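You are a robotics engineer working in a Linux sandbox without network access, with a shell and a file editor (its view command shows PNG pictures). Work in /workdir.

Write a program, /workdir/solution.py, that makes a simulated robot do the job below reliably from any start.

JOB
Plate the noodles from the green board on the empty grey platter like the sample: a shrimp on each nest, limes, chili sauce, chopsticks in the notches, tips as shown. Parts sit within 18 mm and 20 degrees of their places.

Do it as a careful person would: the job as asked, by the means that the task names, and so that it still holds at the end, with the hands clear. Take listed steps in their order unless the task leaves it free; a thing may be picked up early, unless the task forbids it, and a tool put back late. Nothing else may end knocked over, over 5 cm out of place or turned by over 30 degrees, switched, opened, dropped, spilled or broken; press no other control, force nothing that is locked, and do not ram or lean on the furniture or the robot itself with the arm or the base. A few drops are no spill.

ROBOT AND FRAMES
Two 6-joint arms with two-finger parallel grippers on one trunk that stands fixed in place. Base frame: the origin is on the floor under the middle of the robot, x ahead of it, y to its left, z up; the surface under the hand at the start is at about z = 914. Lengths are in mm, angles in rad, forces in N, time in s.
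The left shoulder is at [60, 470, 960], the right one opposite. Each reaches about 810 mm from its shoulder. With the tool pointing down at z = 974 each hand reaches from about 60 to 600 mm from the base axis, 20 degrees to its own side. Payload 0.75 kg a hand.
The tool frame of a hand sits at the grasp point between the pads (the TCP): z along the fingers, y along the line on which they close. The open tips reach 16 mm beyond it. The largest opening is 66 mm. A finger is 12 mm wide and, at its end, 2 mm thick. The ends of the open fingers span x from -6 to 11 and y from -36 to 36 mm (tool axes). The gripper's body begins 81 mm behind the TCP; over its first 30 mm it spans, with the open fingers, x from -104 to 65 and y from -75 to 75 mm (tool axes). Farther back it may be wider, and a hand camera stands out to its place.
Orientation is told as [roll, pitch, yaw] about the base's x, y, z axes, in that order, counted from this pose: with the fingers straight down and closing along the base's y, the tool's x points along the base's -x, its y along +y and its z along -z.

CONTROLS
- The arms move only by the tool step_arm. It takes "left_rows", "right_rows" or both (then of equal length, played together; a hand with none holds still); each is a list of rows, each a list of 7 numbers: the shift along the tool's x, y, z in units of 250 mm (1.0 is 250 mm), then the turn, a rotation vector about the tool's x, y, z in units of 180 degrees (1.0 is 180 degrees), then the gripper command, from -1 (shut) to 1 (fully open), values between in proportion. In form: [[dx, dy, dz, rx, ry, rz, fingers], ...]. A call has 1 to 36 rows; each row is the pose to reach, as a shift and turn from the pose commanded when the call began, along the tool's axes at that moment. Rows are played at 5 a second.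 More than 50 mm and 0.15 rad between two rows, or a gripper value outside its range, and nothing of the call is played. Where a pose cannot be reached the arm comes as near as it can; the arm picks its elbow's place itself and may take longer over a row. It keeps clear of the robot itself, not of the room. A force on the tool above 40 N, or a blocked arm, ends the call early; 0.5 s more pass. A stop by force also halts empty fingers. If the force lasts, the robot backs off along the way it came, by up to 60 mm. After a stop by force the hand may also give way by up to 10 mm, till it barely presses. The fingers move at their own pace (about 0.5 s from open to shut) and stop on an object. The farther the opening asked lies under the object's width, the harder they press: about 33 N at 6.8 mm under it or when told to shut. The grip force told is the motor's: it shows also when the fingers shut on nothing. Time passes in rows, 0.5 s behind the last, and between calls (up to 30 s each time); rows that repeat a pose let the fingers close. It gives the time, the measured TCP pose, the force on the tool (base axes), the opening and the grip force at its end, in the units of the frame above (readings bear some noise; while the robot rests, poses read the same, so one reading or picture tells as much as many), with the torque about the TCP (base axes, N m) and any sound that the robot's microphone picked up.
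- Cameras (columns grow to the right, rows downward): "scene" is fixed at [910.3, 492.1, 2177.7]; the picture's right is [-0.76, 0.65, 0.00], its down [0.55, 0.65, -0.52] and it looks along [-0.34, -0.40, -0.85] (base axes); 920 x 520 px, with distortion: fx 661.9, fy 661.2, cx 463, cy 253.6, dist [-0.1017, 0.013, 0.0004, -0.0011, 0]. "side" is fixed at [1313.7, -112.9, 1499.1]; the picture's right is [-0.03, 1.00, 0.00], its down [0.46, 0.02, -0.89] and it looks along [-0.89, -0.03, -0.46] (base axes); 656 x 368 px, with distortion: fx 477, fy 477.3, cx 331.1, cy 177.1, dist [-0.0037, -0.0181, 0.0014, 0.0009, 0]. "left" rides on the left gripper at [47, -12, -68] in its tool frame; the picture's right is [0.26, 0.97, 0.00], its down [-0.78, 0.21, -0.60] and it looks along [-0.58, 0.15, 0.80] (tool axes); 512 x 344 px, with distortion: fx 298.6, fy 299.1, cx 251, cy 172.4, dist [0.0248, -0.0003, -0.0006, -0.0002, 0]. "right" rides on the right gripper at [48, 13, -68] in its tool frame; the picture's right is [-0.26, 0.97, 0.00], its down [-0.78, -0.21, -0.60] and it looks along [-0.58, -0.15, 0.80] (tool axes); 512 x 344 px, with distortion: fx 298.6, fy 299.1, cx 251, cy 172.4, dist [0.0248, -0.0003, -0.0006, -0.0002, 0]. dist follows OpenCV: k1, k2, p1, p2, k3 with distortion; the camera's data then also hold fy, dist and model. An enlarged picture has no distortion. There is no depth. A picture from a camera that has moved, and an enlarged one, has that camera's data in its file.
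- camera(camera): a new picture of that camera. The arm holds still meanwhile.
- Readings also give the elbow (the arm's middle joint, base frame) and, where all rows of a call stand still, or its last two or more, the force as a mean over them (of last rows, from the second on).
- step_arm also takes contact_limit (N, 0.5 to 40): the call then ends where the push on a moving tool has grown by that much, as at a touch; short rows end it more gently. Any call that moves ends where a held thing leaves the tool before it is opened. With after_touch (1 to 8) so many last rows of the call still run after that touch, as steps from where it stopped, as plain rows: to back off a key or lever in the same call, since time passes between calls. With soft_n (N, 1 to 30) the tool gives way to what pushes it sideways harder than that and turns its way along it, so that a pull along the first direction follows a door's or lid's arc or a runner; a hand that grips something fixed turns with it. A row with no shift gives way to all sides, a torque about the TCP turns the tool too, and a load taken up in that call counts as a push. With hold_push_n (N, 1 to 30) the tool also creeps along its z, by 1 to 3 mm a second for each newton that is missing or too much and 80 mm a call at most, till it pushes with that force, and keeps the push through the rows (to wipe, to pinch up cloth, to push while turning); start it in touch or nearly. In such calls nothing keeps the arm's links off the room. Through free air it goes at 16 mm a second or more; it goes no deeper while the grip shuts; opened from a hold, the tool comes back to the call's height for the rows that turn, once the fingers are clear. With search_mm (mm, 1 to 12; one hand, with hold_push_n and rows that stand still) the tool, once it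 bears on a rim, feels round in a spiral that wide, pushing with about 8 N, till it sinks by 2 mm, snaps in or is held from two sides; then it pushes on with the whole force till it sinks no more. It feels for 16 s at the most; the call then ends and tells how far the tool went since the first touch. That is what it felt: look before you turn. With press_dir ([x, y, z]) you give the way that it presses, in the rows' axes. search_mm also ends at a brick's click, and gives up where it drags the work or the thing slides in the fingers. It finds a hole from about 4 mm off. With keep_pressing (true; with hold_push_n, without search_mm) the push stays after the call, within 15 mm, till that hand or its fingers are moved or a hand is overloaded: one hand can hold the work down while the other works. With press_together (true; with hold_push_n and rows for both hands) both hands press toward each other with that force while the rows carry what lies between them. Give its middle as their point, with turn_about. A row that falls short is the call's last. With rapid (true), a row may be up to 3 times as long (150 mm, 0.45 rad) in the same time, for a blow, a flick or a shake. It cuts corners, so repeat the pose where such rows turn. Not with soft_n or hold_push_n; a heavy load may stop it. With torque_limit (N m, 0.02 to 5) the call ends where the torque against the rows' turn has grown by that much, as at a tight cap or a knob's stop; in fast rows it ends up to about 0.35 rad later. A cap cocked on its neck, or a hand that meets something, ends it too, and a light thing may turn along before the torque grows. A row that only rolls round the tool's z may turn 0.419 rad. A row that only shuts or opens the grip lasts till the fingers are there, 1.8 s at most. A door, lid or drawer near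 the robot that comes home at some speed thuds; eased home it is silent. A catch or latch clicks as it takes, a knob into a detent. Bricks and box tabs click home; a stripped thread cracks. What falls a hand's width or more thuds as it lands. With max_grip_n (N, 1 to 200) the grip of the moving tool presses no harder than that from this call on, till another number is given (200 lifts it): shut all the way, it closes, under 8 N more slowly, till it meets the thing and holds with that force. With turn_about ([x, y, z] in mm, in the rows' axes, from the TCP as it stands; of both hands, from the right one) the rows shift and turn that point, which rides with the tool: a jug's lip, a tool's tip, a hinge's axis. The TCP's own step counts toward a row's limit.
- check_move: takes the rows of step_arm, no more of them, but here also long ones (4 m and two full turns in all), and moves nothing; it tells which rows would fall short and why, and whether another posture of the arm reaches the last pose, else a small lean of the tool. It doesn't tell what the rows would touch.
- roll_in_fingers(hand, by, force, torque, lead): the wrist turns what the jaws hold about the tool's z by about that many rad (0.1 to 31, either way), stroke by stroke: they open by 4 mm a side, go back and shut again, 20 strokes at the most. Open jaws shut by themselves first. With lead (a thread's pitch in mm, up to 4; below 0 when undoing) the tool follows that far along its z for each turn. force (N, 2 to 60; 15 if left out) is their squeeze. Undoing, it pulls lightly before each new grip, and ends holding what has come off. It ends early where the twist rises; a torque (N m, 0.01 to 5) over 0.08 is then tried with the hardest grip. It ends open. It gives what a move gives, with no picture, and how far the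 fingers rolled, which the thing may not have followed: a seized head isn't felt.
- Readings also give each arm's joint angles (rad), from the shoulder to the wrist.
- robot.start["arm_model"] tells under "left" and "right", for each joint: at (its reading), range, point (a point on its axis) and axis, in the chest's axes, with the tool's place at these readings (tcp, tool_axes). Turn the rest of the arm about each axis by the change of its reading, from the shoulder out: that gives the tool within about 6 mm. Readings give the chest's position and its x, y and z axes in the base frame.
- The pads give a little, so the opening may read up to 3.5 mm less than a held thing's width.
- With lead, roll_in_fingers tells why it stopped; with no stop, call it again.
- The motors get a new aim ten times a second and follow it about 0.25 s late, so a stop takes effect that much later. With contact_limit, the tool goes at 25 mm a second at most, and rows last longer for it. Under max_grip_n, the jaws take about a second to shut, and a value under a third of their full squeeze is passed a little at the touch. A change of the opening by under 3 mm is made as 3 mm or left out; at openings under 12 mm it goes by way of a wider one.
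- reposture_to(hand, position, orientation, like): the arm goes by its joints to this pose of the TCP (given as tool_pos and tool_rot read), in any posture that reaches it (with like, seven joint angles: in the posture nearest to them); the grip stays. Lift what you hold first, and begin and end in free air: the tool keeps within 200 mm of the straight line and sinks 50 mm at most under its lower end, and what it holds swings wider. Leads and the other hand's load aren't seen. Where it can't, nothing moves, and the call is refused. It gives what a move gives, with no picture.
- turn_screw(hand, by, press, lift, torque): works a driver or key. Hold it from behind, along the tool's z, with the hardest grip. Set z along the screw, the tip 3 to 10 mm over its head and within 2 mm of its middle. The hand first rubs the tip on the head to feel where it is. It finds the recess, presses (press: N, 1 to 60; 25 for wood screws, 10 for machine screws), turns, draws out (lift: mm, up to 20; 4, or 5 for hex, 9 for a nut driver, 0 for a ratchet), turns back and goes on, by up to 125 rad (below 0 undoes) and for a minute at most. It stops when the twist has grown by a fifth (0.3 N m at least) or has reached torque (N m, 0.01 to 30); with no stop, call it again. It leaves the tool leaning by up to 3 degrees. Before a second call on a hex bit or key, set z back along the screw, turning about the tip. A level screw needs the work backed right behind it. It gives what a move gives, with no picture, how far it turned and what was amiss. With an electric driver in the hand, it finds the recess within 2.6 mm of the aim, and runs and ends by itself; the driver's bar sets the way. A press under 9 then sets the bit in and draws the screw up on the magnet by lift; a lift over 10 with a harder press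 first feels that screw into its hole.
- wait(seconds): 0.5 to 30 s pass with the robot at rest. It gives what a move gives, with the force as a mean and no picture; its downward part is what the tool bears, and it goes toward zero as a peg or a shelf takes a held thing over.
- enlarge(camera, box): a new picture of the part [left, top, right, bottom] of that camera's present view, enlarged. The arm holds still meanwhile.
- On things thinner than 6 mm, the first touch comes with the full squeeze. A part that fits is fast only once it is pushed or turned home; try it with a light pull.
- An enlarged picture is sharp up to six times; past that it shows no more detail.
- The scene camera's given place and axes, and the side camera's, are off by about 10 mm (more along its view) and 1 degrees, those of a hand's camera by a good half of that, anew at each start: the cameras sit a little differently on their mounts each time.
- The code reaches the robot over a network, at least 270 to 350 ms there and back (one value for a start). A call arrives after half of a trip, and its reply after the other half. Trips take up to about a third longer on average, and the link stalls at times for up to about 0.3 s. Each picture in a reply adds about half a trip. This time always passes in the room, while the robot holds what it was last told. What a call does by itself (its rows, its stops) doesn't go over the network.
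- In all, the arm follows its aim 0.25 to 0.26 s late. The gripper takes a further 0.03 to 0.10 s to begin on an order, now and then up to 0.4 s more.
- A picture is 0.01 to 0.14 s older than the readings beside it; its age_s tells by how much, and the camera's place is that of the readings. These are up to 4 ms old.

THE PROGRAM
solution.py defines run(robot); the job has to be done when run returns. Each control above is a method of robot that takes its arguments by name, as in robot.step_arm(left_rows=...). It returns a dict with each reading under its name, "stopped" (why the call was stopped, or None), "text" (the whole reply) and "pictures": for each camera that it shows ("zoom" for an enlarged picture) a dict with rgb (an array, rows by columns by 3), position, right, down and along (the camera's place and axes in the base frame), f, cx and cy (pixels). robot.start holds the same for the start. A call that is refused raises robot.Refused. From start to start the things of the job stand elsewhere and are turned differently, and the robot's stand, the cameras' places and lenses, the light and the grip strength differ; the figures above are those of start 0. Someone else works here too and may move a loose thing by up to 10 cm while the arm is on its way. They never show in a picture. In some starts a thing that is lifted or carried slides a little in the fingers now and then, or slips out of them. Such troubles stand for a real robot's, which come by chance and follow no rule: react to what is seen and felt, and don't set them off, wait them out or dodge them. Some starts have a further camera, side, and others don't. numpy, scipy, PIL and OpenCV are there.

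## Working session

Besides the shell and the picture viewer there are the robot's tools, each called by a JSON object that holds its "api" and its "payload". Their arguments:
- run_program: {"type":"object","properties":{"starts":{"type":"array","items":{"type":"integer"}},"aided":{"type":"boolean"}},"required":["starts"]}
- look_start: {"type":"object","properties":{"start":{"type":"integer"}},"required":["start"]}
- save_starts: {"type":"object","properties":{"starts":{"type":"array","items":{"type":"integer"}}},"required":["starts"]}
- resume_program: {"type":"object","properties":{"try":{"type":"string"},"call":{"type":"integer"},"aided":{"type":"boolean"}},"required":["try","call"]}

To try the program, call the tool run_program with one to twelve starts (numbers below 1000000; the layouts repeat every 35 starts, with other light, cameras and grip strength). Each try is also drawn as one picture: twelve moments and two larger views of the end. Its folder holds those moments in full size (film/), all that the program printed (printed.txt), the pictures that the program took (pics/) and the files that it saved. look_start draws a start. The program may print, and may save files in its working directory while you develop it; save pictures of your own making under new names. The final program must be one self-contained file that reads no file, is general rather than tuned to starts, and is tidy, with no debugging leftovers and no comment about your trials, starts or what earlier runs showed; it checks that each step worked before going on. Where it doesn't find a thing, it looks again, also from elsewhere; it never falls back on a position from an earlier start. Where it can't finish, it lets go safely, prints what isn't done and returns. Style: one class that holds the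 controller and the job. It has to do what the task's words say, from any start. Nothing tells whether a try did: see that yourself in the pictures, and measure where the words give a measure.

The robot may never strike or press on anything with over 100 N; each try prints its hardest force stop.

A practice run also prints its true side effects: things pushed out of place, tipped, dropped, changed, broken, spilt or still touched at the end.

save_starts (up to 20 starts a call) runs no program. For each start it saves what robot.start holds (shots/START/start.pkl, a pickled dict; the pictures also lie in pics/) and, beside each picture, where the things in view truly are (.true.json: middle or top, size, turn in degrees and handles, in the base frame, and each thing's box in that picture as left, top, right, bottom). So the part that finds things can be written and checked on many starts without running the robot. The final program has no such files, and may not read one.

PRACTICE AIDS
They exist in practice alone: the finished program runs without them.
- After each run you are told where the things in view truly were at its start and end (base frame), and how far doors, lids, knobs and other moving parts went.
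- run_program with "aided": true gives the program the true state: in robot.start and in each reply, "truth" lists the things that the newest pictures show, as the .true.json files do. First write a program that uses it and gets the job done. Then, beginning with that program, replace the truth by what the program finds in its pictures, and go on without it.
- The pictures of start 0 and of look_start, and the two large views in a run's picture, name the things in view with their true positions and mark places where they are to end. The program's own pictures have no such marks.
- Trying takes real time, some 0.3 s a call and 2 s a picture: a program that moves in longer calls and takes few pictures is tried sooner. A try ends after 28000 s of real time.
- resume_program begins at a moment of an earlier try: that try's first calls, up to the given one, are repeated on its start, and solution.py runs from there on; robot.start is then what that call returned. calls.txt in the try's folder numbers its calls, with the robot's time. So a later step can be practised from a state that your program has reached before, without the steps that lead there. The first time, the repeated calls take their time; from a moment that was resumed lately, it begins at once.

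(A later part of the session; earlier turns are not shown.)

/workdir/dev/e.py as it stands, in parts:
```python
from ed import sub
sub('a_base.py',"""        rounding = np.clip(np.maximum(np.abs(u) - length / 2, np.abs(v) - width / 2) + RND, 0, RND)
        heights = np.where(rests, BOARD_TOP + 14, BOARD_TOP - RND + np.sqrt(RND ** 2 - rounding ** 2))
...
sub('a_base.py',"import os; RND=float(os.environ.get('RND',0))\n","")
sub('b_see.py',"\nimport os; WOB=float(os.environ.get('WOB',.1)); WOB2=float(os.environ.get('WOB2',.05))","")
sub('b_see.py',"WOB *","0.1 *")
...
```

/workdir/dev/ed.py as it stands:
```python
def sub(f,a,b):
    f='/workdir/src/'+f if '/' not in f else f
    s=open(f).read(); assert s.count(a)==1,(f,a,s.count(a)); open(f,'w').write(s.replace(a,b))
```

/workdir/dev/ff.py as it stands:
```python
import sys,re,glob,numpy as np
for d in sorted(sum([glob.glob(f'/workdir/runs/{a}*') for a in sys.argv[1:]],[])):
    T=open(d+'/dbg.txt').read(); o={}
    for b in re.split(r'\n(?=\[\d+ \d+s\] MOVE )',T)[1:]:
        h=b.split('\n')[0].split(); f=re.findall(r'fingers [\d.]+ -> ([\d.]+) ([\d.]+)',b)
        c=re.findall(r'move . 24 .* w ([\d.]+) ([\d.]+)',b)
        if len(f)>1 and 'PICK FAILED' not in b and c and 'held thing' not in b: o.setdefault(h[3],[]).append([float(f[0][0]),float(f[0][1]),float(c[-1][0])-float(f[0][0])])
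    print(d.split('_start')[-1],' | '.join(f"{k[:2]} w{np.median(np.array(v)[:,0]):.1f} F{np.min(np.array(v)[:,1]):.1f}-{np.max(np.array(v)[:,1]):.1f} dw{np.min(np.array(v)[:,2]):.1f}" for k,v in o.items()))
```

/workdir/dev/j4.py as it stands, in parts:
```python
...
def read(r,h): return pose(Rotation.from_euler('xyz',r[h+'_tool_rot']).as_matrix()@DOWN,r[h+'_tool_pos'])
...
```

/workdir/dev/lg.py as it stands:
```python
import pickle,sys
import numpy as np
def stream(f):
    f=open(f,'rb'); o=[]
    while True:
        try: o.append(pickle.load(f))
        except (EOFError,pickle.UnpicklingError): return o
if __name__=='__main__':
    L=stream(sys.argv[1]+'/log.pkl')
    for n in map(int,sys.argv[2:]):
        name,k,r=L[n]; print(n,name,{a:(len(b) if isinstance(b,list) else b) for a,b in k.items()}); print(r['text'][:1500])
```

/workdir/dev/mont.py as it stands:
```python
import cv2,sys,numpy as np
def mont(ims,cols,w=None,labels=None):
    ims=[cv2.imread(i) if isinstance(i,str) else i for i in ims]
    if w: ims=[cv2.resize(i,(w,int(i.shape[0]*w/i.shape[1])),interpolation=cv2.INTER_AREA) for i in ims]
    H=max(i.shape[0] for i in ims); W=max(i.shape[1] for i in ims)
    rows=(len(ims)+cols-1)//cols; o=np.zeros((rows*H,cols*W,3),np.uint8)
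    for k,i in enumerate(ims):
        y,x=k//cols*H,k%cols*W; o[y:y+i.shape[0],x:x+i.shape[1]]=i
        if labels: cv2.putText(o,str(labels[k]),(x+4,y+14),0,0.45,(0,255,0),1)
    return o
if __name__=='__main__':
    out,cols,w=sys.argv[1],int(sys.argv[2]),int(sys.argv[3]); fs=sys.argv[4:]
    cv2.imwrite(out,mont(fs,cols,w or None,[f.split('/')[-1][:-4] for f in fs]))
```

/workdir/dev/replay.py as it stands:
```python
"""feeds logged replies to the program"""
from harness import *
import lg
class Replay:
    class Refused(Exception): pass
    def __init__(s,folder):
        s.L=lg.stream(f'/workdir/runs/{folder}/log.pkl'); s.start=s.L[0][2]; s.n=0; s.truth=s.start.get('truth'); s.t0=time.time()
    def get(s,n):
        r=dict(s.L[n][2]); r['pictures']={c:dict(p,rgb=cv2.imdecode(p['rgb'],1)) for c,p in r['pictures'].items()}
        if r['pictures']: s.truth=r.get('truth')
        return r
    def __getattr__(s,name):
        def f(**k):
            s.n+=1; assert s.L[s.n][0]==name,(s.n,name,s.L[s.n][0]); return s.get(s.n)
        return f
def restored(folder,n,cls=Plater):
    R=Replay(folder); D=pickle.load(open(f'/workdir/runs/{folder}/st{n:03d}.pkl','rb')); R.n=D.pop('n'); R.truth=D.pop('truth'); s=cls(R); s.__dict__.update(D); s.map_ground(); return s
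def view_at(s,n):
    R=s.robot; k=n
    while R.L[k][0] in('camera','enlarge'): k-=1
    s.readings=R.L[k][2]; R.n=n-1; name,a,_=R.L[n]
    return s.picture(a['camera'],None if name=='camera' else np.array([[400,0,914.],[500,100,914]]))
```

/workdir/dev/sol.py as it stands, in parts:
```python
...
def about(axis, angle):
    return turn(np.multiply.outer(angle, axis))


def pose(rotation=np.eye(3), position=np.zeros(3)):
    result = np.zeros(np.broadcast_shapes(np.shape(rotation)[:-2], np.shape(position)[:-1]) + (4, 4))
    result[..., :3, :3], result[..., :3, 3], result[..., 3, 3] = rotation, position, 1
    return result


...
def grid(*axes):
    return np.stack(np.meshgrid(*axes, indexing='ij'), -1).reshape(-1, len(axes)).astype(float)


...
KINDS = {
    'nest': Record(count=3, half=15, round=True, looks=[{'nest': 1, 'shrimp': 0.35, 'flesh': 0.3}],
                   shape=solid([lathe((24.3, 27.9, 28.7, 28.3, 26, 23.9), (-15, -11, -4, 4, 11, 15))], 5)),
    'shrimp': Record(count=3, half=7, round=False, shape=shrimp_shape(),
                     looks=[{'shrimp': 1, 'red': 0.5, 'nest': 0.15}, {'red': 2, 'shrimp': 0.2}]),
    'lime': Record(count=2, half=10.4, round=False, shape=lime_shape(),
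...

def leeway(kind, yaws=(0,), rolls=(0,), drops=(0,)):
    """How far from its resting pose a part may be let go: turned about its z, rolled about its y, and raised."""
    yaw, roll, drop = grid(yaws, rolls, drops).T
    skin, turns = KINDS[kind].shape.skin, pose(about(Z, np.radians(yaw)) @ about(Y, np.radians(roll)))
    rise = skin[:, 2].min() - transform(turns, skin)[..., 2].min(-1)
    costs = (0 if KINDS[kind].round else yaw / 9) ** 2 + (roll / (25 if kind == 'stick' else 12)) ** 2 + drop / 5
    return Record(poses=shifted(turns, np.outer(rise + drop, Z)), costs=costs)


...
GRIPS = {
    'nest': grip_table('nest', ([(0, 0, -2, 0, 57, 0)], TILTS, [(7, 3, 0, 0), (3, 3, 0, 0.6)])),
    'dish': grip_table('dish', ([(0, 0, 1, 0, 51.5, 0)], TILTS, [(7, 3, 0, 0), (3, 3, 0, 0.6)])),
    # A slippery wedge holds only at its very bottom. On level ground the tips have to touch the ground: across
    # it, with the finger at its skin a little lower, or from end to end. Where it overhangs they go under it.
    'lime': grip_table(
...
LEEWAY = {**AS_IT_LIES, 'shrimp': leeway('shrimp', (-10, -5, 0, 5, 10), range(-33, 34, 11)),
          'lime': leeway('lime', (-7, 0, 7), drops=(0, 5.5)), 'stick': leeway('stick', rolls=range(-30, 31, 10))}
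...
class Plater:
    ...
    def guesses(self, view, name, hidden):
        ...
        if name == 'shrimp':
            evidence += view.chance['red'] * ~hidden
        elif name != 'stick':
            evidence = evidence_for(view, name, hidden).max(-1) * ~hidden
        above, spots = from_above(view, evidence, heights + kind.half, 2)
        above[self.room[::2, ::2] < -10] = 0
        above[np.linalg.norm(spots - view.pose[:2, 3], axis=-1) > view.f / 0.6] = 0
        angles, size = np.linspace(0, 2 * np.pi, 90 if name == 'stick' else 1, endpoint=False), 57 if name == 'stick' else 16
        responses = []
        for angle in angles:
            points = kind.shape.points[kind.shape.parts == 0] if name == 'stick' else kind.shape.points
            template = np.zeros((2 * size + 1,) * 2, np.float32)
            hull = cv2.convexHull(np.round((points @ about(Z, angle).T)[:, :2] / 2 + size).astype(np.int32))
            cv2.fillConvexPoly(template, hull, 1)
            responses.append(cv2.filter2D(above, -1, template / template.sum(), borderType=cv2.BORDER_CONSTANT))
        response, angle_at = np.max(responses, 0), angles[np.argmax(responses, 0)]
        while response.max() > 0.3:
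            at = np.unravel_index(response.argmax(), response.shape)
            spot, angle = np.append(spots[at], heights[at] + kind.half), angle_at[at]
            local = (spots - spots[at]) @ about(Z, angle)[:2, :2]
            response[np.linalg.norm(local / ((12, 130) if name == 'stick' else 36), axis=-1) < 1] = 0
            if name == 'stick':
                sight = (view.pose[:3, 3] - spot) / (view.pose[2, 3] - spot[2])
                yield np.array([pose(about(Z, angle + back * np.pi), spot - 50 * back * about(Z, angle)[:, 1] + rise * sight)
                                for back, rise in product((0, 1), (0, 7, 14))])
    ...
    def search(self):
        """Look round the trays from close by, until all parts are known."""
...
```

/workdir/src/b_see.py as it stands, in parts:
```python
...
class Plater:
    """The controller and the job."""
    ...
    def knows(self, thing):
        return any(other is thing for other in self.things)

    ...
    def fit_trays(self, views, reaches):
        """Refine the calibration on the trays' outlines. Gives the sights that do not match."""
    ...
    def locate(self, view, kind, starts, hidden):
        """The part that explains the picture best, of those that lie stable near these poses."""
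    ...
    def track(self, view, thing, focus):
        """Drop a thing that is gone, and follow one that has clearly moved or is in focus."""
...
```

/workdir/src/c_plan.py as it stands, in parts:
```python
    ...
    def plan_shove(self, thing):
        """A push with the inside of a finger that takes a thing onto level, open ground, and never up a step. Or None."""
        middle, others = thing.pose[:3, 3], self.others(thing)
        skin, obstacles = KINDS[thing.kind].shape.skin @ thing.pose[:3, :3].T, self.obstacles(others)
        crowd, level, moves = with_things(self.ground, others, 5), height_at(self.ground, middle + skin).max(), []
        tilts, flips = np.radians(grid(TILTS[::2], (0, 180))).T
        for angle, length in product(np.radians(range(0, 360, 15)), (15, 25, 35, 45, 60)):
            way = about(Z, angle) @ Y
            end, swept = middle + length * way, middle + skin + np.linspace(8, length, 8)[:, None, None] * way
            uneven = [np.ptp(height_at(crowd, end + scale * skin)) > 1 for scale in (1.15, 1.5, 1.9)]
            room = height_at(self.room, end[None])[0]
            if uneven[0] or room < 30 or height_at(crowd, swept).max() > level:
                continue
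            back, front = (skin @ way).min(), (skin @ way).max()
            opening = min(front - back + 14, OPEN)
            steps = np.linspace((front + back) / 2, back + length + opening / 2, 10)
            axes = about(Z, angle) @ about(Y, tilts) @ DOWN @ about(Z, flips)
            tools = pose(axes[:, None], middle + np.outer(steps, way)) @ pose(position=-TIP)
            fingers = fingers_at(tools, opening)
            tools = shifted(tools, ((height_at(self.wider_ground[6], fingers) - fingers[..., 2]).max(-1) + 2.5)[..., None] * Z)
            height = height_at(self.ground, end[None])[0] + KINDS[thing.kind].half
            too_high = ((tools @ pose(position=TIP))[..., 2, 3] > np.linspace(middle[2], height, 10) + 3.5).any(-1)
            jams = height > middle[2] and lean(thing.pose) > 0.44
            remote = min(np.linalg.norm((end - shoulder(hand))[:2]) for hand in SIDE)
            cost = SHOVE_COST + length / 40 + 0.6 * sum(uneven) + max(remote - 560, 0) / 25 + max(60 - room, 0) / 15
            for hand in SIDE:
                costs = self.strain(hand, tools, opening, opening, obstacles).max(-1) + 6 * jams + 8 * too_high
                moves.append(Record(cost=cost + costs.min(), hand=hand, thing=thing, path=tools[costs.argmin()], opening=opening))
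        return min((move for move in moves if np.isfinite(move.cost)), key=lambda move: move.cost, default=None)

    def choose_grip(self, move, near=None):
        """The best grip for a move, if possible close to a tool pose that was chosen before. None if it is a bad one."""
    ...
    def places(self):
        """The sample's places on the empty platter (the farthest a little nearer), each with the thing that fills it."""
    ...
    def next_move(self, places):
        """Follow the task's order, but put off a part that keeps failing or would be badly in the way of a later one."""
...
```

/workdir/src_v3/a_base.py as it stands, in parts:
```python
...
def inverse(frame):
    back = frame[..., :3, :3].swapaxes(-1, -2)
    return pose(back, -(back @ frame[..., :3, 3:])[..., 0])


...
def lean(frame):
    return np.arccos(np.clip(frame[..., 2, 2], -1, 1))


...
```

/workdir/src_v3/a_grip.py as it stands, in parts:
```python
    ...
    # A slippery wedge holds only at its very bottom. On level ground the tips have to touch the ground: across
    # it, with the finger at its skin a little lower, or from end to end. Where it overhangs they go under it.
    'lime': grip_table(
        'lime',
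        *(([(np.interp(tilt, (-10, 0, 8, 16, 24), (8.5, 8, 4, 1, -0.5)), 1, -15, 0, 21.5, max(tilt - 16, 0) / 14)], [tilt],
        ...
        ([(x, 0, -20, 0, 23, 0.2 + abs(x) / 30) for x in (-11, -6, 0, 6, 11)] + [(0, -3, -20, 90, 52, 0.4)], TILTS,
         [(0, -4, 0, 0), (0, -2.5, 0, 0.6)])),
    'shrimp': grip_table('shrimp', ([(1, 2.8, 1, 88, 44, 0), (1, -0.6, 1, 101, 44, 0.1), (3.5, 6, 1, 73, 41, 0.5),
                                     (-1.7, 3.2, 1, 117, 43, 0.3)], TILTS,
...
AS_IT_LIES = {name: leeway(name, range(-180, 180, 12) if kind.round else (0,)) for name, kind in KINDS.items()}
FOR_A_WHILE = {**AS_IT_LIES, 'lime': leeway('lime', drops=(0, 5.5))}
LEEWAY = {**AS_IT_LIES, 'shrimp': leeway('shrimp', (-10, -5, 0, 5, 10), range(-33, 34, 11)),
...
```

```bash
cd /workdir/dev; export OMP_NUM_THREADS=1; python ff.py 023 024 | cut -c1-220; f(){ awk -v a=$2 -v b=$3 '{ if (match($0,/^\[[0-9]+/)) n=substr($0,2,RLENGTH-1)+0; if (n>=a && n<=b) print }' $1/dbg.txt | cut -c1-170; }; cd ../runs; f 024_start263 242 387 | grep -v "   move " | head -120
```

```text
210 ne w53.3 F4.0-5.2 dw0.0 | sh w42.4 F4.0-4.9 dw0.0 | li w20.0 F9.1-9.9 dw-0.3 | di w50.2 F10.0-10.0 dw0.0 | st w5.5 F29.0-32.4 dw0.0
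211 ne w53.4 F3.0-10.1 dw0.0 | sh w42.1 F3.3-5.0 dw-0.4 | li w34.9 F9.7-10.0 dw-0.8 | di w49.9 F10.0-10.0 dw0.0 | st w5.7 F28.3-33.2 dw0.0
213 ne w53.5 F3.6-5.5 dw-0.3 | sh w42.0 F3.8-5.0 dw-0.3 | li w35.2 F9.0-9.6 dw-0.3 | di w49.5 F10.1-10.1 dw0.0 | st w5.4 F24.7-31.0 dw0.0
214 ne w53.8 F3.5-4.5 dw0.0 | sh w42.7 F2.8-4.3 dw-1.1 | li w34.5 F9.6-10.0 dw-0.3 | di w50.1 F10.2-10.2 dw0.0 | st w5.3 F26.5-33.2 dw-0.3
215 ne w53.5 F3.6-5.3 dw-0.4 | sh w42.2 F4.0-5.1 dw0.0 | li w20.0 F9.8-10.0 dw-0.3 | di w49.8 F9.8-9.8 dw0.0 | st w5.9 F27.5-32.7 dw0.0
216 ne w53.2 F3.6-5.8 dw-0.3 | sh w41.5 F3.1-5.1 dw-0.3 | li w49.5 F9.0-10.4 dw-0.9 | di w50.1 F9.4-9.4 dw0.0 | st w5.6 F28.4-28.9 dw0.0
219 ne w53.1 F3.3-12.2 dw0.0 | sh w42.2 F3.2-4.3 dw-0.3 | li w20.0 F9.5-10.1 dw-0.4 | di w49.8 F9.5-9.5 dw0.0 | st w5.4 F23.0-29.9 dw0.0
221 ne w53.3 F3.4-5.4 dw-0.3 | sh w42.0 F3.0-4.7 dw0.0 | li w19.5 F9.3-9.4 dw-0.3 | di w49.3 F9.8-9.8 dw0.0 | st w5.3 F28.4-33.0 dw0.0
223 ne w53.6 F3.0-4.3 dw-0.4 | sh w42.2 F3.3-4.1 dw0.0 | li w20.0 F10.9-11.3 dw-0.4 | di w50.1 F10.4-10.8 dw0.0 | st w5.5 F22.8-23.1 dw0.0
236 ne w53.2 F3.8-5.4 dw0.0 | sh w42.1 F3.1-4.5 dw-0.5 | li w19.9 F9.4-11.2 dw-0.8 | di w49.7 F11.0-11.0 dw-0.6 | st w5.6 F23.0-28.6 dw0.0
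247 ne w53.6 F3.4-4.7 dw0.0 | sh w42.5 F3.7-5.0 dw-0.3 | li w20.0 F9.3-9.8 dw-0.2 | di w49.9 F10.0-10.0 dw0.0 | st w5.3 F28.4-31.1 dw0.0
253 ne w53.9 F2.6-4.7 dw-0.1 | sh w42.6 F3.2-4.7 dw-1.0 | li w35.1 F10.3-11.3 dw-0.4 | di w49.8 F11.0-11.0 dw0.0 | st w5.5 F21.9-22.3 dw0.0
259 ne w53.7 F2.5-3.7 dw0.0 | sh w42.2 F3.3-4.9 dw0.0 | li w19.8 F10.5-11.4 dw-0.2 | di w49.7 F11.1-11.1 dw0.0 | st w5.9 F21.8-22.0 dw0.0
261 ne w53.5 F3.2-5.2 dw-0.2 | sh w41.9 F3.4-5.5 dw0.0 | li w20.0 F9.3-10.3 dw-0.5 | di w50.2 F9.8-9.8 dw0.0 | st w5.7 F26.7-27.9 dw0.0
263 ne w53.8 F2.8-3.9 dw0.0 | sh w42.3 F3.0-4.0 dw0.0 | li w50.0 F10.2-12.3 dw-0.1 | di w49.9 F10.8-11.1 dw-0.1 | st w5.6 F23.8-24.3 dw0.0
264 
268 ne w54.0 F2.5-3.9 dw-0.4 | sh w42.3 F3.1-3.8 dw-0.4 | li w19.9 F10.6-11.3 dw-1.0 | di w50.0 F10.8-10.8 dw0.0 | st w5.8 F21.5-22.0 dw0.0
269 ne w54.0 F3.0-4.3 dw0.0 | sh w42.1 F3.2-5.1 dw0.0 | li w19.7 F10.1-11.3 dw-1.2 | di w49.2 F10.9-10.9 dw0.0 | st w5.5 F24.0-24.2 dw0.0
274 ne w54.0 F2.6-4.8 dw0.0 | sh w42.2 F3.9-5.7 dw-0.3 | li w49.5 F9.4-10.8 dw-0.3 | di w49.7 F11.2-11.2 dw0.0 | st w5.6 F26.3-30.4 dw0.0
277 ne w53.8 F3.2-5.0 dw0.0 | sh w42.1 F2.9-4.4 dw0.0 | li w19.9 F10.0-10.8 dw-0.2 | di w49.8 F10.5-11.0 dw0.0 | st w5.7 F21.3-22.3 dw0.0
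[242 615s]   see scene p8 b10 
[242 615s] PLACES xxxxxx-x--- missing [] real 856s
[242 615s] MOVE lime left shove cost 8.8 [572.6 191.3 934.4] lean 0 -> [538.2 159.4 941.4] err [-0.3  0.6  0.4] yaw 0 tilt 0/0
[244 626s]   see left b10 
        upd lime [572.6 191.4 934.4] by 0.4/1 m0.85 e0.90 err [-0.   0.4  0.4] yaw -1 tilt 0/0
[249 637s]    fingers 62.0 -> 61.7 0.0 
[252 645s]   see scene p9 
[253 645s]   see scene p8 b10 
        NEW lime [571.9 178.3 929.6] m0.74 e0.54 err [ 4.2 12.4  7.6] yaw 178 tilt 51/109
[253 645s] PLACES xxxxxx-x--- missing [] real 884s
[253 645s] MOVE lime left relay cost 7.6 [571.9 178.3 929.6] lean 51 -> [345.  105.  924.4] err [ 4.2 12.4  7.6] yaw 178 tilt 51/109
[253 645s]   grip w52.0 tilt 35 at [571.9 177.7 935.2]
[255 657s]   see left b10 
        upd lime [571.6 178.4 929.6] by 0.0/0 m0.60 e0.30 err [ 4.1 12.4  7.6] yaw 178 tilt 51/109
[255 657s]   grip w52.0 tilt 35 at [571.6 177.8 935.2]
[259 664s]    fingers 35.4 -> 50.1 10.2 
[261 667s]    fingers 35.4 -> 50.1 10.3 
[264 676s]   held lime shift(tool) [ 3.5  0.3 -0.7] turn [-0.2  3.4 -0.7] m0.58 e0.21 err [-0.3 -0.1 14.1] yaw 177 tilt 3/160
[264 676s]   see left p9 
[269 683s]    fingers 61.1 -> 61.0 0.0 
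[271 686s]   see left p9 b8 
        upd lime [359.5  89.  924.4] by 16.0/7 m0.74 e0.25 err [ 8.1 -6.6  2.4] yaw -178 tilt 0/109
[273 693s]   see scene p9 
        upd lime [358.   89.8 929.9] by 5.8/50 m0.62 e0.27 err [ 6.7 -5.8  7.9] yaw 175 tilt 50/109
[274 693s]   see scene p8 b10 
[274 693s] PLACES xxxxxx-x--- missing [] real 939s
[274 693s] MOVE lime left relay cost 9.0 [357.9  89.8 929.9] lean 50 -> [345.  105.  924.4] err [ 6.5 -5.9  7.9] yaw 175 tilt 50/109
[274 693s]   grip w52.0 tilt 18 at [355.5  92.1 939. ]
[276 705s]   see left p10 b10 
        upd lime [358.4  90.7 929.9] by 0.0/0 m0.56 e0.25 err [ 7.  -5.2  7.9] yaw 175 tilt 50/109
[276 705s]   grip w52.0 tilt 18 at [356.  93. 939.]
[281 714s]    fingers 35.4 -> 49.8 11.6 
[283 717s]    fingers 35.4 -> 49.8 11.8 
[285 724s]   held lime shift(tool) [ 3.6  1.1 -0.5] turn [ 3.2 -7.5 -3.2] m0.36 e0.19 err [ 2.  -1.7 11. ] yaw 176 tilt 9/158
[285 724s]   see left p8 b10 
[289 731s]    fingers 60.8 -> 60.8 0.0 
[291 733s]   see left p9 b10 
        upd lime [321.7 105.8 924.4] by 25.1/6 m0.71 e0.21 err [-12.5   0.9   2.4] yaw -174 tilt 0/109
[294 747s]   see scene p9 
        upd lime [326.8 105.  924.4] by 5.2/6 m0.51 e0.25 err [-7.4  0.1  2.4] yaw 180 tilt 0/109
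[295 747s]   see scene p8 b10 
[295 747s] PLACES xxxxxx-x--- missing [] real 994s
[295 747s] MOVE lime right final cost 1.5 [326.9 104.8 924.4] lean 0 -> [ 385.9 -106.7  930.4] err [-7.3 -0.1  2.4] yaw 179 tilt 0/109
[295 747s]   grip w21.5 tilt 25 at [324.  104.7 933.2]
[298 762s]   see right p10 
        upd lime [324.4 102.3 929.9] by 6.5/50 m0.78 e0.27 err [-9.7 -2.7  7.9] yaw -171 tilt 49/109
[298 762s]   grip None
[298 762s] PICK FAILED
[301 772s]   see scene p9 
        upd lime [332.3 111.1 930. ] by 11.8/20 m0.59 e0.25 err [-1.9  6.1  8. ] yaw 171 tilt 49/109
[302 772s]   see scene p8 b10 
[302 772s] PLACES xxxxxx-x--- missing [] real 1021s
[302 772s] MOVE lime left relay cost 10.7 [332.3 111.  930. ] lean 49 -> [345.  105.  924.4] err [-1.9  6.   8. ] yaw 171 tilt 49/109
[302 772s]   grip w52.0 tilt 26 at [339.3 109.5 939.8]
[304 784s]   see left p9 
        upd lime [315.8 107.9 928.8] by 17.1/16 m0.64 e0.46 err [-18.6   3.3   6.8] yaw -179 tilt 61/109
[304 784s]   grip w52.0 tilt 29 at [322.3 107.7 941.1]
[306 788s]   see left p10 b9 
        upd lime [317.6 107.7 928.5] by 1.4/2 m0.66 e0.51 err [-17.1   3.2   6.5] yaw -179 tilt 60/109
[306 788s]   grip w52.0 tilt 28 at [324.4 107.3 940.6]
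[310 795s]    fingers 35.4 -> 50.3 11.0 
[312 798s]    fingers 35.4 -> 50.3 10.7 
[314 803s]   held lime shift(tool) [-0.4  0.8  0.8] turn [ -3.6 -28.    5.2] m0.76 e0.49 err [-4.   1.7 16.5] yaw 174 tilt 28/169
[314 803s]   see left  
[315 804s]    fingers 35.4 -> 50.3 11.6 
[319 813s]    fingers 61.3 -> 61.2 0.0 
[321 815s]   see left p10 b9 
        upd lime [319.2 107.2 928.5] by 4.3/75 m0.69 e0.54 err [-15.7   3.8   6.5] yaw 177 tilt 75/109
[323 823s]   see scene p9 
        upd lime [335.1 104.1 922.7] by 17.4/179 m0.92 e0.98 err [0.3 0.6 0.7] yaw -2 tilt 114/109
[324 823s]   see scene p8 b10 
[324 823s] PLACES xxxxxx-x--- missing [] real 1083s
[324 823s] MOVE lime left shove cost 13.4 [335.  104.1 922.7] lean 114 -> [350.7 115.7 932.5] err [0.2 0.6 0.7] yaw -2 tilt 114/109
[326 836s]   see left p10 b10 
        upd lime [334.5 102.7 919.5] by 3.7/8 m0.93 e0.88 err [-0.2 -0.8 -2.5] yaw 0 tilt 113/109
[333 847s]    fingers 60.5 -> 61.2 0.0 
[336 856s]   see scene p9 
        NEW lime [347.2 113.5 929.7] m0.73 e0.64 err [8.6 1.  7.7] yaw -1 tilt 53/109
[337 856s]   see scene p8 b10 
[337 856s] PLACES xxxxxx-x--- missing [] real 1116s
[337 856s] MOVE lime left relay cost 13.0 [347.2 113.4 929.7] lean 53 -> [345.  105.  924.4] err [8.6 0.8 7.7] yaw -1 tilt 53/109
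[337 856s]   grip w52.0 tilt 29 at [340.8 112.6 940. ]
[340 874s]   see left p8 
        upd lime [341.7 112.5 923.1] by 8.5/41 m0.91 e0.91 err [ 3.2 -0.1  1.1] yaw -8 tilt 93/109
[340 874s]   grip w52.0 tilt 53 at [341.6 112.2 938.6]
[342 878s]   see left p6 
        upd lime [340.  111.8 922.8] by 1.7/4 m0.84 e0.94 err [ 1.7 -0.9  0.8] yaw -6 tilt 91/109
[342 878s]   grip w52.0 tilt 51 at [339.4 112.4 938.3]
[347 887s]    fingers 35.4 -> 50.4 10.4 
[349 890s]    fingers 35.4 -> 50.4 10.3 
[352 900s]   held lime shift(tool) [-0.9 -1.   2. ] turn [  5.9 -27.6  -1.5] m0.88 e0.62 err [-0.5 -0.9 -0.7] yaw 5 tilt 28/20
[352 900s]   see left p10 
[353 902s]    fingers 35.4 -> 50.3 10.1 
[360 920s]    fingers 61.4 -> 61.5 0.1 
[362 922s]   see left p8 
        LOST lime [339.4 110.9 924.4] m0.16 err [-0.7  0.9  2.4] yaw -9 tilt 0/109
[365 936s]   see scene p9 
        NEW lime [348.6 111.5 929.5] m0.76 e0.61 err [8.5 1.5 7.5] yaw 0 tilt 61/109
[366 936s]   see scene p8 b10 
[366 936s] PLACES xxxxxx-x--- missing [] real 1196s
[366 936s] MOVE lime left relay cost 15.5 [348.7 111.4 929.5] lean 61 -> [345.  105.  924.4] err [8.6 1.4 7.5] yaw 0 tilt 61/109
[366 936s]   grip w52.0 tilt 29 at [347.  111.7 939. ]
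[368 948s]   see left p10 b9 
        upd lime [343.2 109.6 930.7] by 6.4/11 m0.61 e0.40 err [ 3.  -0.4  8.7] yaw 0 tilt 50/109
[368 948s]   grip w52.0 tilt 26 at [341.3 109.5 938.2]
[373 957s]    fingers 35.4 -> 49.8 12.3 
[375 960s]    fingers 35.4 -> 49.7 11.8 
[378 970s]   held lime shift(tool) [-0.9 -0.5  0.1] turn [-0.8  0.4  0.3] m0.37 e0.04 err [ 3.6 -0.   7.8] yaw 2 tilt 1/60
[378 970s]   see left p8 
[381 974s]    fingers 60.8 -> 60.3 0.1 
[383 976s]   see left p8 b10 
        upd lime [355.4 101.9 924.4] by 8.1/5 m0.91 e0.80 err [0.3 0.1 0.4] yaw -0 tilt 0/0
[386 991s]   see scene p9 
[387 991s]   see scene p8 b10 
[387 991s] PLACES xxxxxx-x--- missing [] real 1250s
[387 991s] MOVE lime right final cost 2.5 [355.4 101.7 924.4] lean 0 -> [ 385.9 -106.7  930.4] err [ 0.3 -0.1  0.4] yaw -0 tilt 0/0
[387 991s]   grip w21.5 tilt 25 at [353.4 107.  935.5]
```

```bash
cd /workdir/dev; cat > sv.py <<'E'
import sys,re,glob
for d in sorted(sum([glob.glob(f'/workdir/runs/{a}*') for a in sys.argv[1:]],[])):
    try: T=open(d+'/dbg.txt').read()
    except: continue
    for b in re.split(r'\n(?=\[\d+ \d+s\] MOVE )',T)[1:]:
        h=b.split('\n')[0]
        if ' shove ' not in h or 'lime' not in h: continue
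        n=re.findall(r'NEW lime (\[.*?\]).*tilt (\S+)',b)
        m=re.search(r'cost (\S+) (\[.*?\]) lean (\d+) -> (\[.*?\]).*yaw (\S+) tilt (\S+)',h)
        if n and m: print(d.split('/')[-1][:3],d.split('start')[-1],int(d.split('start')[-1])%35,h.split()[0],m[1],m[2],m[6],'->',m[4],'=>',n[0])
E
python sv.py 023 024 | cut -c1-170
```

```text
023 210 0 [275 8.1 [496.3 377.2 929.6] 22/23 -> [483.7 319.5 942.5] => ('[473.8 338.  934.4]', '0/0')
023 211 1 [313 10.2 [309.8 145.2 931.6] 17/17 -> [285.6 165.3 932.5] => ('[294.2 161.5 924.4]', '0/0')
023 213 3 [233 8.1 [510.1 141.3 928.9] 29/32 -> [519.5 182.8 944. ] => ('[513.6 170.  934.4]', '0/0')
023 213 3 [394 8.1 [500.4 148.2 932.1] 20/22 -> [503.2 198.8 942.5] => ('[495.1 181.5 934.4]', '0/0')
023 214 4 [296 11.3 [526.6  12.5 926.6] 86/39 -> [477.9  52.6 944.2] => ('[507.2  14.5 931.2]', '62/120')
023 214 4 [324 10.4 [493.7   9.4 927.1] 10/120 -> [446.9 -28.9 934.2] => ('[477.  -24.5 924.4]', '0/120')
023 215 5 [276 9.4 [313.4 157.9 930.1] 14/14 -> [279.2 164.1 932.5] => ('[296.4 165.2 924.4]', '0/0')
023 215 5 [337 13.2 [581.4  63.2 931.7] 17/18 -> [611.5 127.4 934.2] => ('[618.1  91.9 924.4]', '0/0')
023 219 9 [297 11.2 [590.4 116.4 931.1] 20/20 -> [516.5 127.3 941.2] => ('[536.8 110.5 934.4]', '0/0')
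023 221 11 [236 13.6 [548.8  12.7 930.4] 19/16 -> [517.3 -20.2 938. ] => ('[535.2  -6.6 924.4]', '0/0')
023 223 13 [338 7.6 [414.6 477.7 927. ] 91/28 -> [417.4 509.9 932.5] => ('[414.5 504.3 924.4]', '0/0')
023 236 26 [279 7.7 [540.4 199.9 929.8] 119/0 -> [502.9 197.1 942.5] => ('[521.6 204.7 934.4]', '0/0')
023 236 26 [314 13.3 [579.6  41.3 930.4] 1/0 -> [555.9  26.2 952.2] => ('[579.7  41.1 930.4]', '1/0')
023 236 26 [325 13.4 [579.7  41.1 930.4] 1/0 -> [556.   26.  952.2] => ('[578.   38.  930.4]', '0/0')
023 236 26 [338 13.4 [578.1  38.  930.4] 0/0 -> [554.5  23.  950.1] => ('[577.3  35.9 930.4]', '0/0')
023 236 26 [349 13.5 [577.3  35.9 930.4] 0/0 -> [553.8  21.  948. ] => ('[577.3  33.3 930.4]', '0/0')
023 236 26 [362 13.7 [577.4  33.3 930.4] 0/0 -> [554.   18.5 945.1] => ('[576.8  28.  930.4]', '0/0')
023 236 26 [373 14.0 [576.9  28.  930.4] 0/0 -> [553.7  13.5 942.3] => ('[575.5  21.6 930.4]', '0/0')
023 236 26 [386 14.1 [575.5  21.6 930.4] 0/0 -> [538.3  -7.1 940.2] => ('[565.8  -0.  930.4]', '0/0')
023 236 26 [503 8.2 [348.7 309.2 929.4] 36/36 -> [387.1 274.9 942.5] => ('[372.7 288.4 929.3]', '43/43')
023 236 26 [519 8.0 [372.8 288.4 929.3] 43/43 -> [404.9 260.3 942.5] => ('[386.  275.6 924.4]', '0/39')
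023 236 26 [656 7.6 [402.7 273.1 925.4] 3/120 -> [391.7 248.4 942.5] => ('[409.7 265.5 932.5]', '24/120')
023 236 26 [696 7.6 [402.8 269.4 924.3] 0/120 -> [391.9 244.7 942.5] => ('[399.8 268.4 924.4]', '0/120')
024 253 8 [312 7.6 [565.2 342.7 929.4] 29/27 -> [584.2 357.6 942.5] => ('[569.7 347.1 924.4]', '0/0')
024 253 8 [335 7.4 [562.  342.  924.5] 1/0 -> [578.9 348.5 942.5] => ('[564.9 343.9 924.4]', '0/0')
024 253 8 [353 7.4 [563.5 344.5 924. ] 5/0 -> [574.4 357.8 942.5] => ('[565.  344.5 924.4]', '0/0')
024 263 18 [190 7.6 [466.3 185.7 932.2] 25/25 -> [461.9 158.  932.5] => ('[461.7 167.  924.4]', '0/0')
024 263 18 [242 8.8 [572.6 191.3 934.4] 0/0 -> [538.2 159.4 941.4] => ('[571.9 178.3 929.6]', '51/109')
024 263 18 [324 13.4 [335.  104.1 922.7] 114/109 -> [350.7 115.7 932.5] => ('[347.2 113.5 929.7]', '53/109')
024 268 23 [339 20.9 [581.1  55.1 924.4] 0/0 -> [599.4  98.9 937.1] => ('[597.6  63.9 924.4]', '0/0')
024 269 24 [317 11.1 [308.5 276.3 929.3] 18/16 -> [285.3 303.5 932.5] => ('[294.8 290.4 924.4]', '0/0')
024 277 32 [283 8.7 [320.6 201.4 930.7] 13/13 -> [317.6 223.6 932.5] => ('[318.2 211.9 924.4]', '0/0')
```

```bash
cd /workdir/runs; ls 024_start263/ | head -80 | tr '\n' ' '; cat ../dev/sh.py | head -30
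```

```text
calls.txt dbg.txt film film.png log.pkl moves.pkl pics printed.txt solution.py st039.pkl st066.pkl st085.pkl st111.pkl st132.pkl st151.pkl st170.pkl st190.pkl st202.pkl st222.pkl st242.pkl st253.pkl st274.pkl st295.pkl st302.pkl st324.pkl st337.pkl st366.pkl st387.pkl st408.pkl st425.pkl st446.pkl st465.pkl st486.pkl st507.pkl st527.pkl # python sh.py kind run:n ... -> crops of from-scratch detection
from bm import *
from mont import mont
def prep(f,k):
    d=glob.glob(f'/workdir/runs/*{f}')[-1]; ns=sorted(int(x[-7:-4]) for x in glob.glob(d+'/st*.pkl')); R=Replay(os.path.basename(d)); cam=R.L[k][1]['camera']
    n=min(n for n in ns if n>=k) if cam=='scene' else max(n for n in ns if n<k)
    s=restored(os.path.basename(d),n,Dbg); v=view_at(s,k); s.fit_trays([v],(4,3,2,1.5)); s.tt={x['name']:np.array(x['centre'],float) for x in R.start['truth']+s.robot.truth}
    return s,v,s.robot.get(k)['pictures'].popitem()[1]['rgb']
if __name__=='__main__':
  kind=sys.argv[1]; ims=[]
  for a in sys.argv[2:]:
    f,k=a.split(':'); s,v,rgb=prep(f,int(k)); old=[t for t in s.things if t.kind==kind]; s.things=[t for t in s.things if t.kind!=kind]; s.missing=lambda s=s:[kind]*(sum(t.kind==kind for t in s.things)<KINDS[kind].count)
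    L=s.locate; F=[]
    def loc(*x,**y): t=L(*x,**y); F.append(t); return t
    s.locate=loc; s.detect(v); im=rgb[...,::-1].copy()
    for t in F:
        print(a,t.pose[:3,3],f'lean {np.degrees(lean(t.pose)):.0f} v{t.visible:.2f} m{t.match:.2f} e{t.edge:.2f} s{t.score:.2f}',s.knows(t),s.cmp(t))
        pl=inverse(v.pose)@t.pose
        for p in project(v,transform(pl,outline(v,KINDS[kind].shape,pl,v.hidden,3)[0])): cv2.circle(im,tuple(np.round(p).astype(int)),0,(255,0,255) if s.knows(t) else (255,255,0),1)
    for t in old:
        if s.quality(v,t,v.hidden)[0]>.9: t=s.polish(v,t,s.cover(v,s.in_front(v,t))); print('   old',t.pose[:3,3],f'v{t.visible:.2f} m{t.match:.2f} e{t.edge:.2f} s{t.score:.2f}',s.cmp(t))
    ev=(np.clip(evidence_for(v,kind,v.hidden)[...,0],0,1)*255).astype(np.uint8)
    ims+=[im[:380,100:800],cv2.cvtColor(ev,cv2.COLOR_GRAY2BGR)[:380,100:800]] if os.environ.get('EV') else [im]
  cv2.imwrite('/tmp/m.png',mont(ims,2))
```

```bash
cd /workdir/runs/024_start263; ls pics | wc -l; ls v*.jpg 2>/dev/null | head -3; ls pics | head -5; cd /workdir/dev; export OMP_NUM_THREADS=1; cat > pv.py <<'E'
# python pv.py run:n ... -> raw pictures of calls
from replay import *
from mont import mont
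import glob,os
ims=[]
for a in sys.argv[1:]:
    f,k=a.split(':'); d=glob.glob(f'/workdir/runs/*{f}')[-1]; R=Replay(os.path.basename(d))
    for kk in k.split(','):
        im=R.get(int(kk))['pictures'].popitem()[1]['rgb'][...,::-1].copy(); im=cv2.resize(im,(690,390)); cv2.putText(im,f'{f}:{kk}',(5,20),0,.6,(0,0,255),2); ims.append(im)
cv2.imwrite('/tmp/m.png',mont(ims,2))
E
python pv.py 263:242,244,253,255
```

```text
296
000_left.json
000_left.png
000_right.json
000_right.png
000_scene.json
```

View /tmp/m.png

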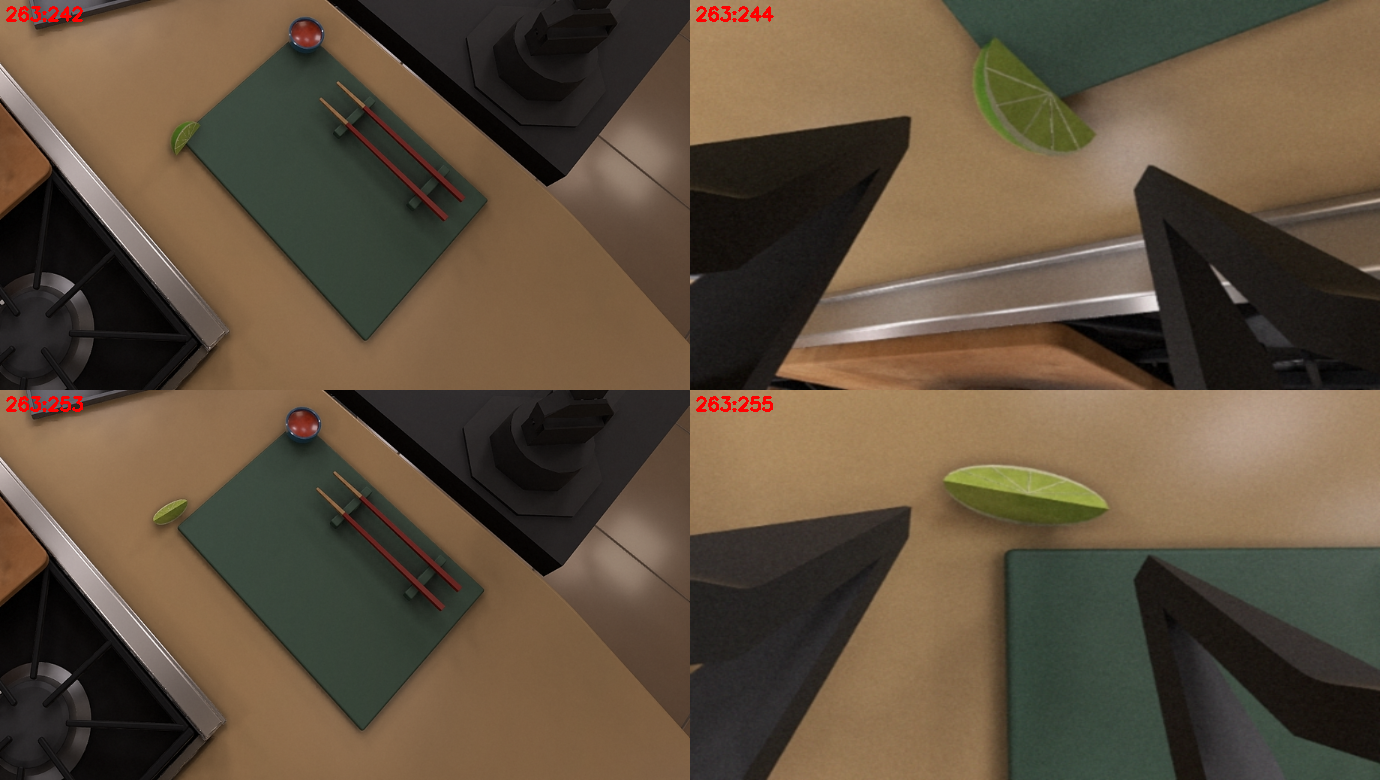

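```bash
cd /workdir/dev; export OMP_NUM_THREADS=1; python - <<'E'
from ed import sub
sub('b_see.py','''        responses = []
        for angle in angles:
''','''        response, angle_at = np.zeros((2, *above.shape))
        for angle in angles:
''')
sub('b_see.py','''            responses.append(cv2.filter2D(above, -1, template / template.sum(), borderType=cv2.BORDER_CONSTANT))
        response, angle_at = np.max(responses, 0), angles[np.argmax(responses, 0)]
''','''            fit = cv2.filter2D(above, -1, template / template.sum(), borderType=cv2.BORDER_CONSTANT)
            response, angle_at = np.maximum(fit, response), np.where(fit > response, angle, angle_at)
''')
# lime on its skin
sub('a_base.py','''def leeway(kind, yaws=(0,), rolls=(0,), drops=(0,)):
    """How far from its resting pose a part may be let go: turned about its z, rolled about its y, and raised."""
    yaw, roll, drop = grid(yaws, rolls, drops).T
    skin, turns = KINDS[kind].shape.skin, pose(about(Z, np.radians(yaw)) @ about(Y, np.radians(roll)))
''','''def leeway(kind, yaws=(0,), rolls=(0,), drops=(0,)):
    """How far from its resting pose a part may be let go: turned about the vertical, rolled, and raised."""
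    yaw, roll, drop = grid(yaws, rolls, drops).T
    turns = pose(about(Z, np.radians(yaw)) @ about(X if kind == 'lime' else Y, np.radians(roll)))
    skin = KINDS[kind].shape.skin
''')
E
python - <<'E'
import sys; sys.path.insert(0,'/workdir/dev')
from sol import *
np.set_printoptions(precision=2,suppress=True)
# which sign of roll about x raises the edge (edge at y=-12.3,z=-10.4)
print(about(X,np.radians(-30))@np.array([0,-12.3,-10.4]), about(X,np.radians(-30))@np.array([0,12.1,-10.4]))
g=GRIPS['lime']; k=[i for i in range(len(g.widths)) if g.widths[i]==52 and abs(g.costs[i]-1)<.01]
for i in k: print(g.tools[i][:3,2],g.tools[i][:3,3],g.heights[i])
print({k:len(v.widths) for k,v in GRIPS.items()},{k:len(v.poses) for k,v in LEEWAY.items()})
E
```

```text
[  0.   -15.85  -2.86] [  0.     5.28 -15.06]
[-0.   -0.14 -0.99] [0.   3.55 7.04] 1.3
[-0.   -0.14 -0.99] [ 0.   -2.1   7.83] 1.3
[-0.   -0.53 -0.85] [0.   1.9  5.58] 1.3
[-0.   -0.64 -0.77] [0.   3.47 4.51] 1.3
[-0.   -0.74 -0.67] [0.   4.8  3.17] 1.3
[-0.   -0.53 -0.85] [ 0.   -2.94  8.6 ] 1.3
[-0.   -0.64 -0.77] [ 0.   -0.9   8.17] 1.3
[-0.   -0.74 -0.67] [0.   0.98 7.4 ] 1.3
[ 0.    0.74 -0.67] [ -0.   -12.98   3.6 ] -2.5
[ 0.    0.64 -0.77] [ -0.   -11.1    4.37] -2.5
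[ 0.    0.53 -0.85] [-0.   -9.06  4.8 ] -2.5
[ 0.    0.41 -0.91] [-0.   -6.9   4.89] -2.5
[ 0.    0.28 -0.96] [-0.   -4.67  4.63] -2.5
[ 0.    0.14 -0.99] [ 0.   -2.4   4.03] -2.5
[ 0.  0. -1.] [ 0.   -0.15  3.1 ] -2.5
[-0.   -0.14 -0.99] [0.   2.05 3.24] -2.5
[-0.   -0.28 -0.96] [0.   4.15 3.06] -2.5
[-0.   -0.41 -0.91] [0.   6.11 2.57] -2.5
[-0.   -0.53 -0.85] [0.   7.9  1.78] -2.5
[-0.   -0.64 -0.77] [0.   9.47 0.71] -2.5
[-0.   -0.74 -0.67] [ 0.   10.8  -0.63] -2.5
[ 0.    0.74 -0.67] [ -0.   -16.8   -0.63] -2.5
[ 0.    0.64 -0.77] [ -0.   -15.47   0.71] -2.5
[ 0.    0.53 -0.85] [ -0.   -13.9    1.78] -2.5
[ 0.    0.41 -0.91] [ -0.   -12.11   2.57] -2.5
[ 0.    0.28 -0.96] [ -0.   -10.15   3.06] -2.5
[ 0.    0.14 -0.99] [-0.   -8.05  3.24] -2.5
[ 0.  0. -1.] [-0.   -5.85  3.1 ] -2.5
[-0.   -0.14 -0.99] [ 0.   -3.6   4.03] -2.5
[-0.   -0.28 -0.96] [ 0.   -1.33  4.63] -2.5
[-0.   -0.41 -0.91] [0.   0.9  4.89] -2.5
[-0.   -0.53 -0.85] [0.   3.06 4.8 ] -2.5
[-0.   -0.64 -0.77] [0.   5.1  4.37] -2.5
[-0.   -0.74 -0.67] [0.   6.98 3.6 ] -2.5
{'nest': 52, 'dish': 52, 'lime': 360, 'shrimp': 416, 'stick': 936} {'nest': 30, 'shrimp': 35, 'lime': 6, 'dish': 30, 'stick': 7}Traceback (most recent call last):
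  File "<stdin>", line 13, in <module>
  File "/workdir/dev/ed.py", line 3, in sub
    s=open(f).read(); assert s.count(a)==1,(f,a,s.count(a)); open(f,'w').write(s.replace(a,b))
                             ^^^^^^^^^^^^^
AssertionError: ('/workdir/src/a_base.py', 'def leeway(kind, yaws=(0,), rolls=(0,), drops=(0,)):\n    """How far from its resting pose a part may be let go: turned about its z, rolled about its y, and raised."""\n    yaw, roll, drop = grid(yaws, rolls, drops).T\n    skin, turns = KINDS[kind].shape.skin, pose(about(Z, np.radians(yaw)) @ about(Y, np.radians(roll)))\n', 0)
```

```bash
cd /workdir/dev; export OMP_NUM_THREADS=1; python - <<'E'
from ed import sub
sub('a_grip.py','''def leeway(kind, yaws=(0,), rolls=(0,), drops=(0,)):
    """How far from its resting pose a part may be let go: turned about its z, rolled about its y, and raised."""
    yaw, roll, drop = grid(yaws, rolls, drops).T
    skin, turns = KINDS[kind].shape.skin, pose(about(Z, np.radians(yaw)) @ about(Y, np.radians(roll)))
''','''def leeway(kind, yaws=(0,), rolls=(0,), drops=(0,)):
    """How far from its resting pose a part may be let go: turned about the vertical, rolled, and raised."""
    yaw, roll, drop = grid(yaws, rolls, drops).T
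    turns = pose(about(Z, np.radians(yaw)) @ about(-X if kind == 'lime' else Y, np.radians(roll)))
    skin = KINDS[kind].shape.skin
''')
sub('a_grip.py','''    # it, with the finger at its skin a little lower, or from end to end. Where it overhangs they go under it.
''','''    # it, with the finger at its skin a little lower, or from end to end. Where it overhangs they go under it.
    # One that has rolled onto its skin is taken by the ends of its edge.
''')
sub('a_grip.py','''         [(0, -4, 0, 0), (0, -2.5, 0, 0.6)])),
''','''         [(0, -4, 0, 0), (0, -2.5, 0, 0.6)]),
        ([(0, -11, -9.6, 90, 52, 1)], range(-104, -63, 8), [(7, -9, 0, 0)])),
''')
sub('a_grip.py','''FOR_A_WHILE = {**AS_IT_LIES, 'lime': leeway('lime', drops=(0, 5.5))}''','''FOR_A_WHILE = {**AS_IT_LIES, 'lime': leeway('lime', rolls=(0, 25, 40), drops=(0, 5.5))}''')
sub('a_grip.py',''''lime': leeway('lime', (-7, 0, 7), drops=(0, 5.5)), 'stick\'''',''''lime': leeway('lime', (-7, 0, 7), (0, 25, 40), (0, 5.5)), 'stick\'''')
E
grep -n "LIME_FLIP\|def locate" /workdir/src/*.py
```

```text
/workdir/src/a_base.py:241:LIME_FLIP = inverse(LIME_MIDDLE) @ pose(about(about(X, np.pi / 6) @ Y, np.pi)) @ LIME_MIDDLE  # onto its other cut face
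/workdir/src/b_see.py:291:    def locate(self, view, kind, starts, hidden):
/workdir/src/b_see.py:302:                found = min(found, found @ LIME_FLIP, key=lean)
```

```bash
cd /workdir/dev; export OMP_NUM_THREADS=1; python - <<'E'
from ed import sub
sub('a_base.py','''  # onto its other cut face
''','''  # onto its other cut face
LIME_POSTURES = about(Z, np.arange(8) * np.pi / 4)[:, None] @ about(X, np.array([0, -2.0]))  # on a face or on its skin
''')
sub('b_see.py','''    def locate(self, view, kind, starts, hidden):
        """The part that explains the picture best, of those that lie stable near these poses."""
''','''    def locate(self, view, kind, starts, hidden):
        """The part that explains the picture best, near these poses or, for a lime that fits badly, rolled over."""
        best = self.best_fit(view, kind, starts, hidden)
        if kind == 'lime' and best.edge < 0.7 and best.match > 0.3:
            other = self.best_fit(view, kind, pose(LIME_POSTURES.reshape(-1, 3, 3), best.pose[:3, 3]), hidden)
            best = other if other.score > best.score + 0.15 else best
        return best

    def best_fit(self, view, kind, starts, hidden):
        """The part that explains the picture best, of those that lie stable near these poses."""
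''')
sub('c_plan.py','''(15, 25, 35, 45, 60)):''','''(15, 25, 35, 45, 60)):''')
sub('c_plan.py','''            jams = height > middle[2] and lean(thing.pose) > 0.44
''','''            jams = height > middle[2] and lean(thing.pose) > 0.44
            tumbles = height < middle[2] - 8.5
''')
sub('c_plan.py','''SHOVE_COST + length / 40 + 0.6''','''SHOVE_COST + abs(length - 25) / 40 + 0.6''')
sub('c_plan.py','''.max(-1) + 6 * jams + 8 * too_high''','''.max(-1) + 6 * (jams or tumbles) + 8 * too_high''')
E
bash mk.sh; cat > t1.py <<'E'
from bm import *
for f,n,ks in (('024_start263',242,[]),('024_start263',253,[253,255]),('024_start263',274,[273,276]),('024_start263',295,[294,298]),('024_start263',337,[336,340]),('024_start263',366,[365,368])):
    for k in ks or [None]:
        s=restored(f,n,Dbg); R=s.robot
        if k:
            v=view_at(s,k); s.fit_trays([v],(4,3,2,1.5)); s.tt={x['name']:np.array(x['centre'],float) for x in R.start['truth']+s.robot.truth}
            for t in [t for t in s.things if t.kind=='lime' and t.pose[1,3]>50]:
                t0=time.time(); s.track(v,t,v.name!='scene'); print(k,v.name,s.knows(t),f'{t.match:.2f} {t.edge:.2f}',s.cmp(t),round(time.time()-t0,1))
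        if k==(ks or [None])[0]:
            t0=time.time(); m=Plater.next_move(s,s.places()); print('  MOVE',m.thing.kind,m.hand,m.path is not None,round(m.cost,1),(m.goal if m.path is None else m.path[-1])[:3,3],round(time.time()-t0,1))
            if m.path is None: s.choose_grip(m); g=Plater.choose_grip(s,m); print('   ',g.width,180-np.degrees(lean(g.tool)),(inverse(m.thing.pose)@g.tool)[:3,2])
E
python t1.py 2>&1 | tail -30
```

```text
Traceback (most recent call last):
  File "/workdir/dev/t1.py", line 10, in <module>
    t0=time.time(); m=Plater.next_move(s,s.places()); print('  MOVE',m.thing.kind,m.hand,m.path is not None,round(m.cost,1),(m.goal if m.path is None else m.path[-1])[:3,3],round(time.time()-t0,1))
                      ~~~~~~~~~~~~~~~~^^^^^^^^^^^^^^
  File "/workdir/dev/sol.py", line 1189, in next_move
    moves = [self.route(thing, place.pose) for thing in loose if self.is_free(place, thing)]
             ~~~~~~~~~~^^^^^^^^^^^^^^^^^^^
  File "/workdir/dev/sol.py", line 1079, in route
    picks = {hand: self.pick_costs(hand, thing)[0] for hand in SIDE}
                   ~~~~~~~~~~~~~~~^^^^^^^^^^^^^
  File "/workdir/dev/sol.py", line 1039, in pick_costs
    return costs + self.grip_costs[thing.kind], tools
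           ~~~~~~^~~~~~~~~~~~~~~~~~~~~~~~~~~~~
ValueError: operands could not be broadcast together with shapes (372,) (360,) 
```

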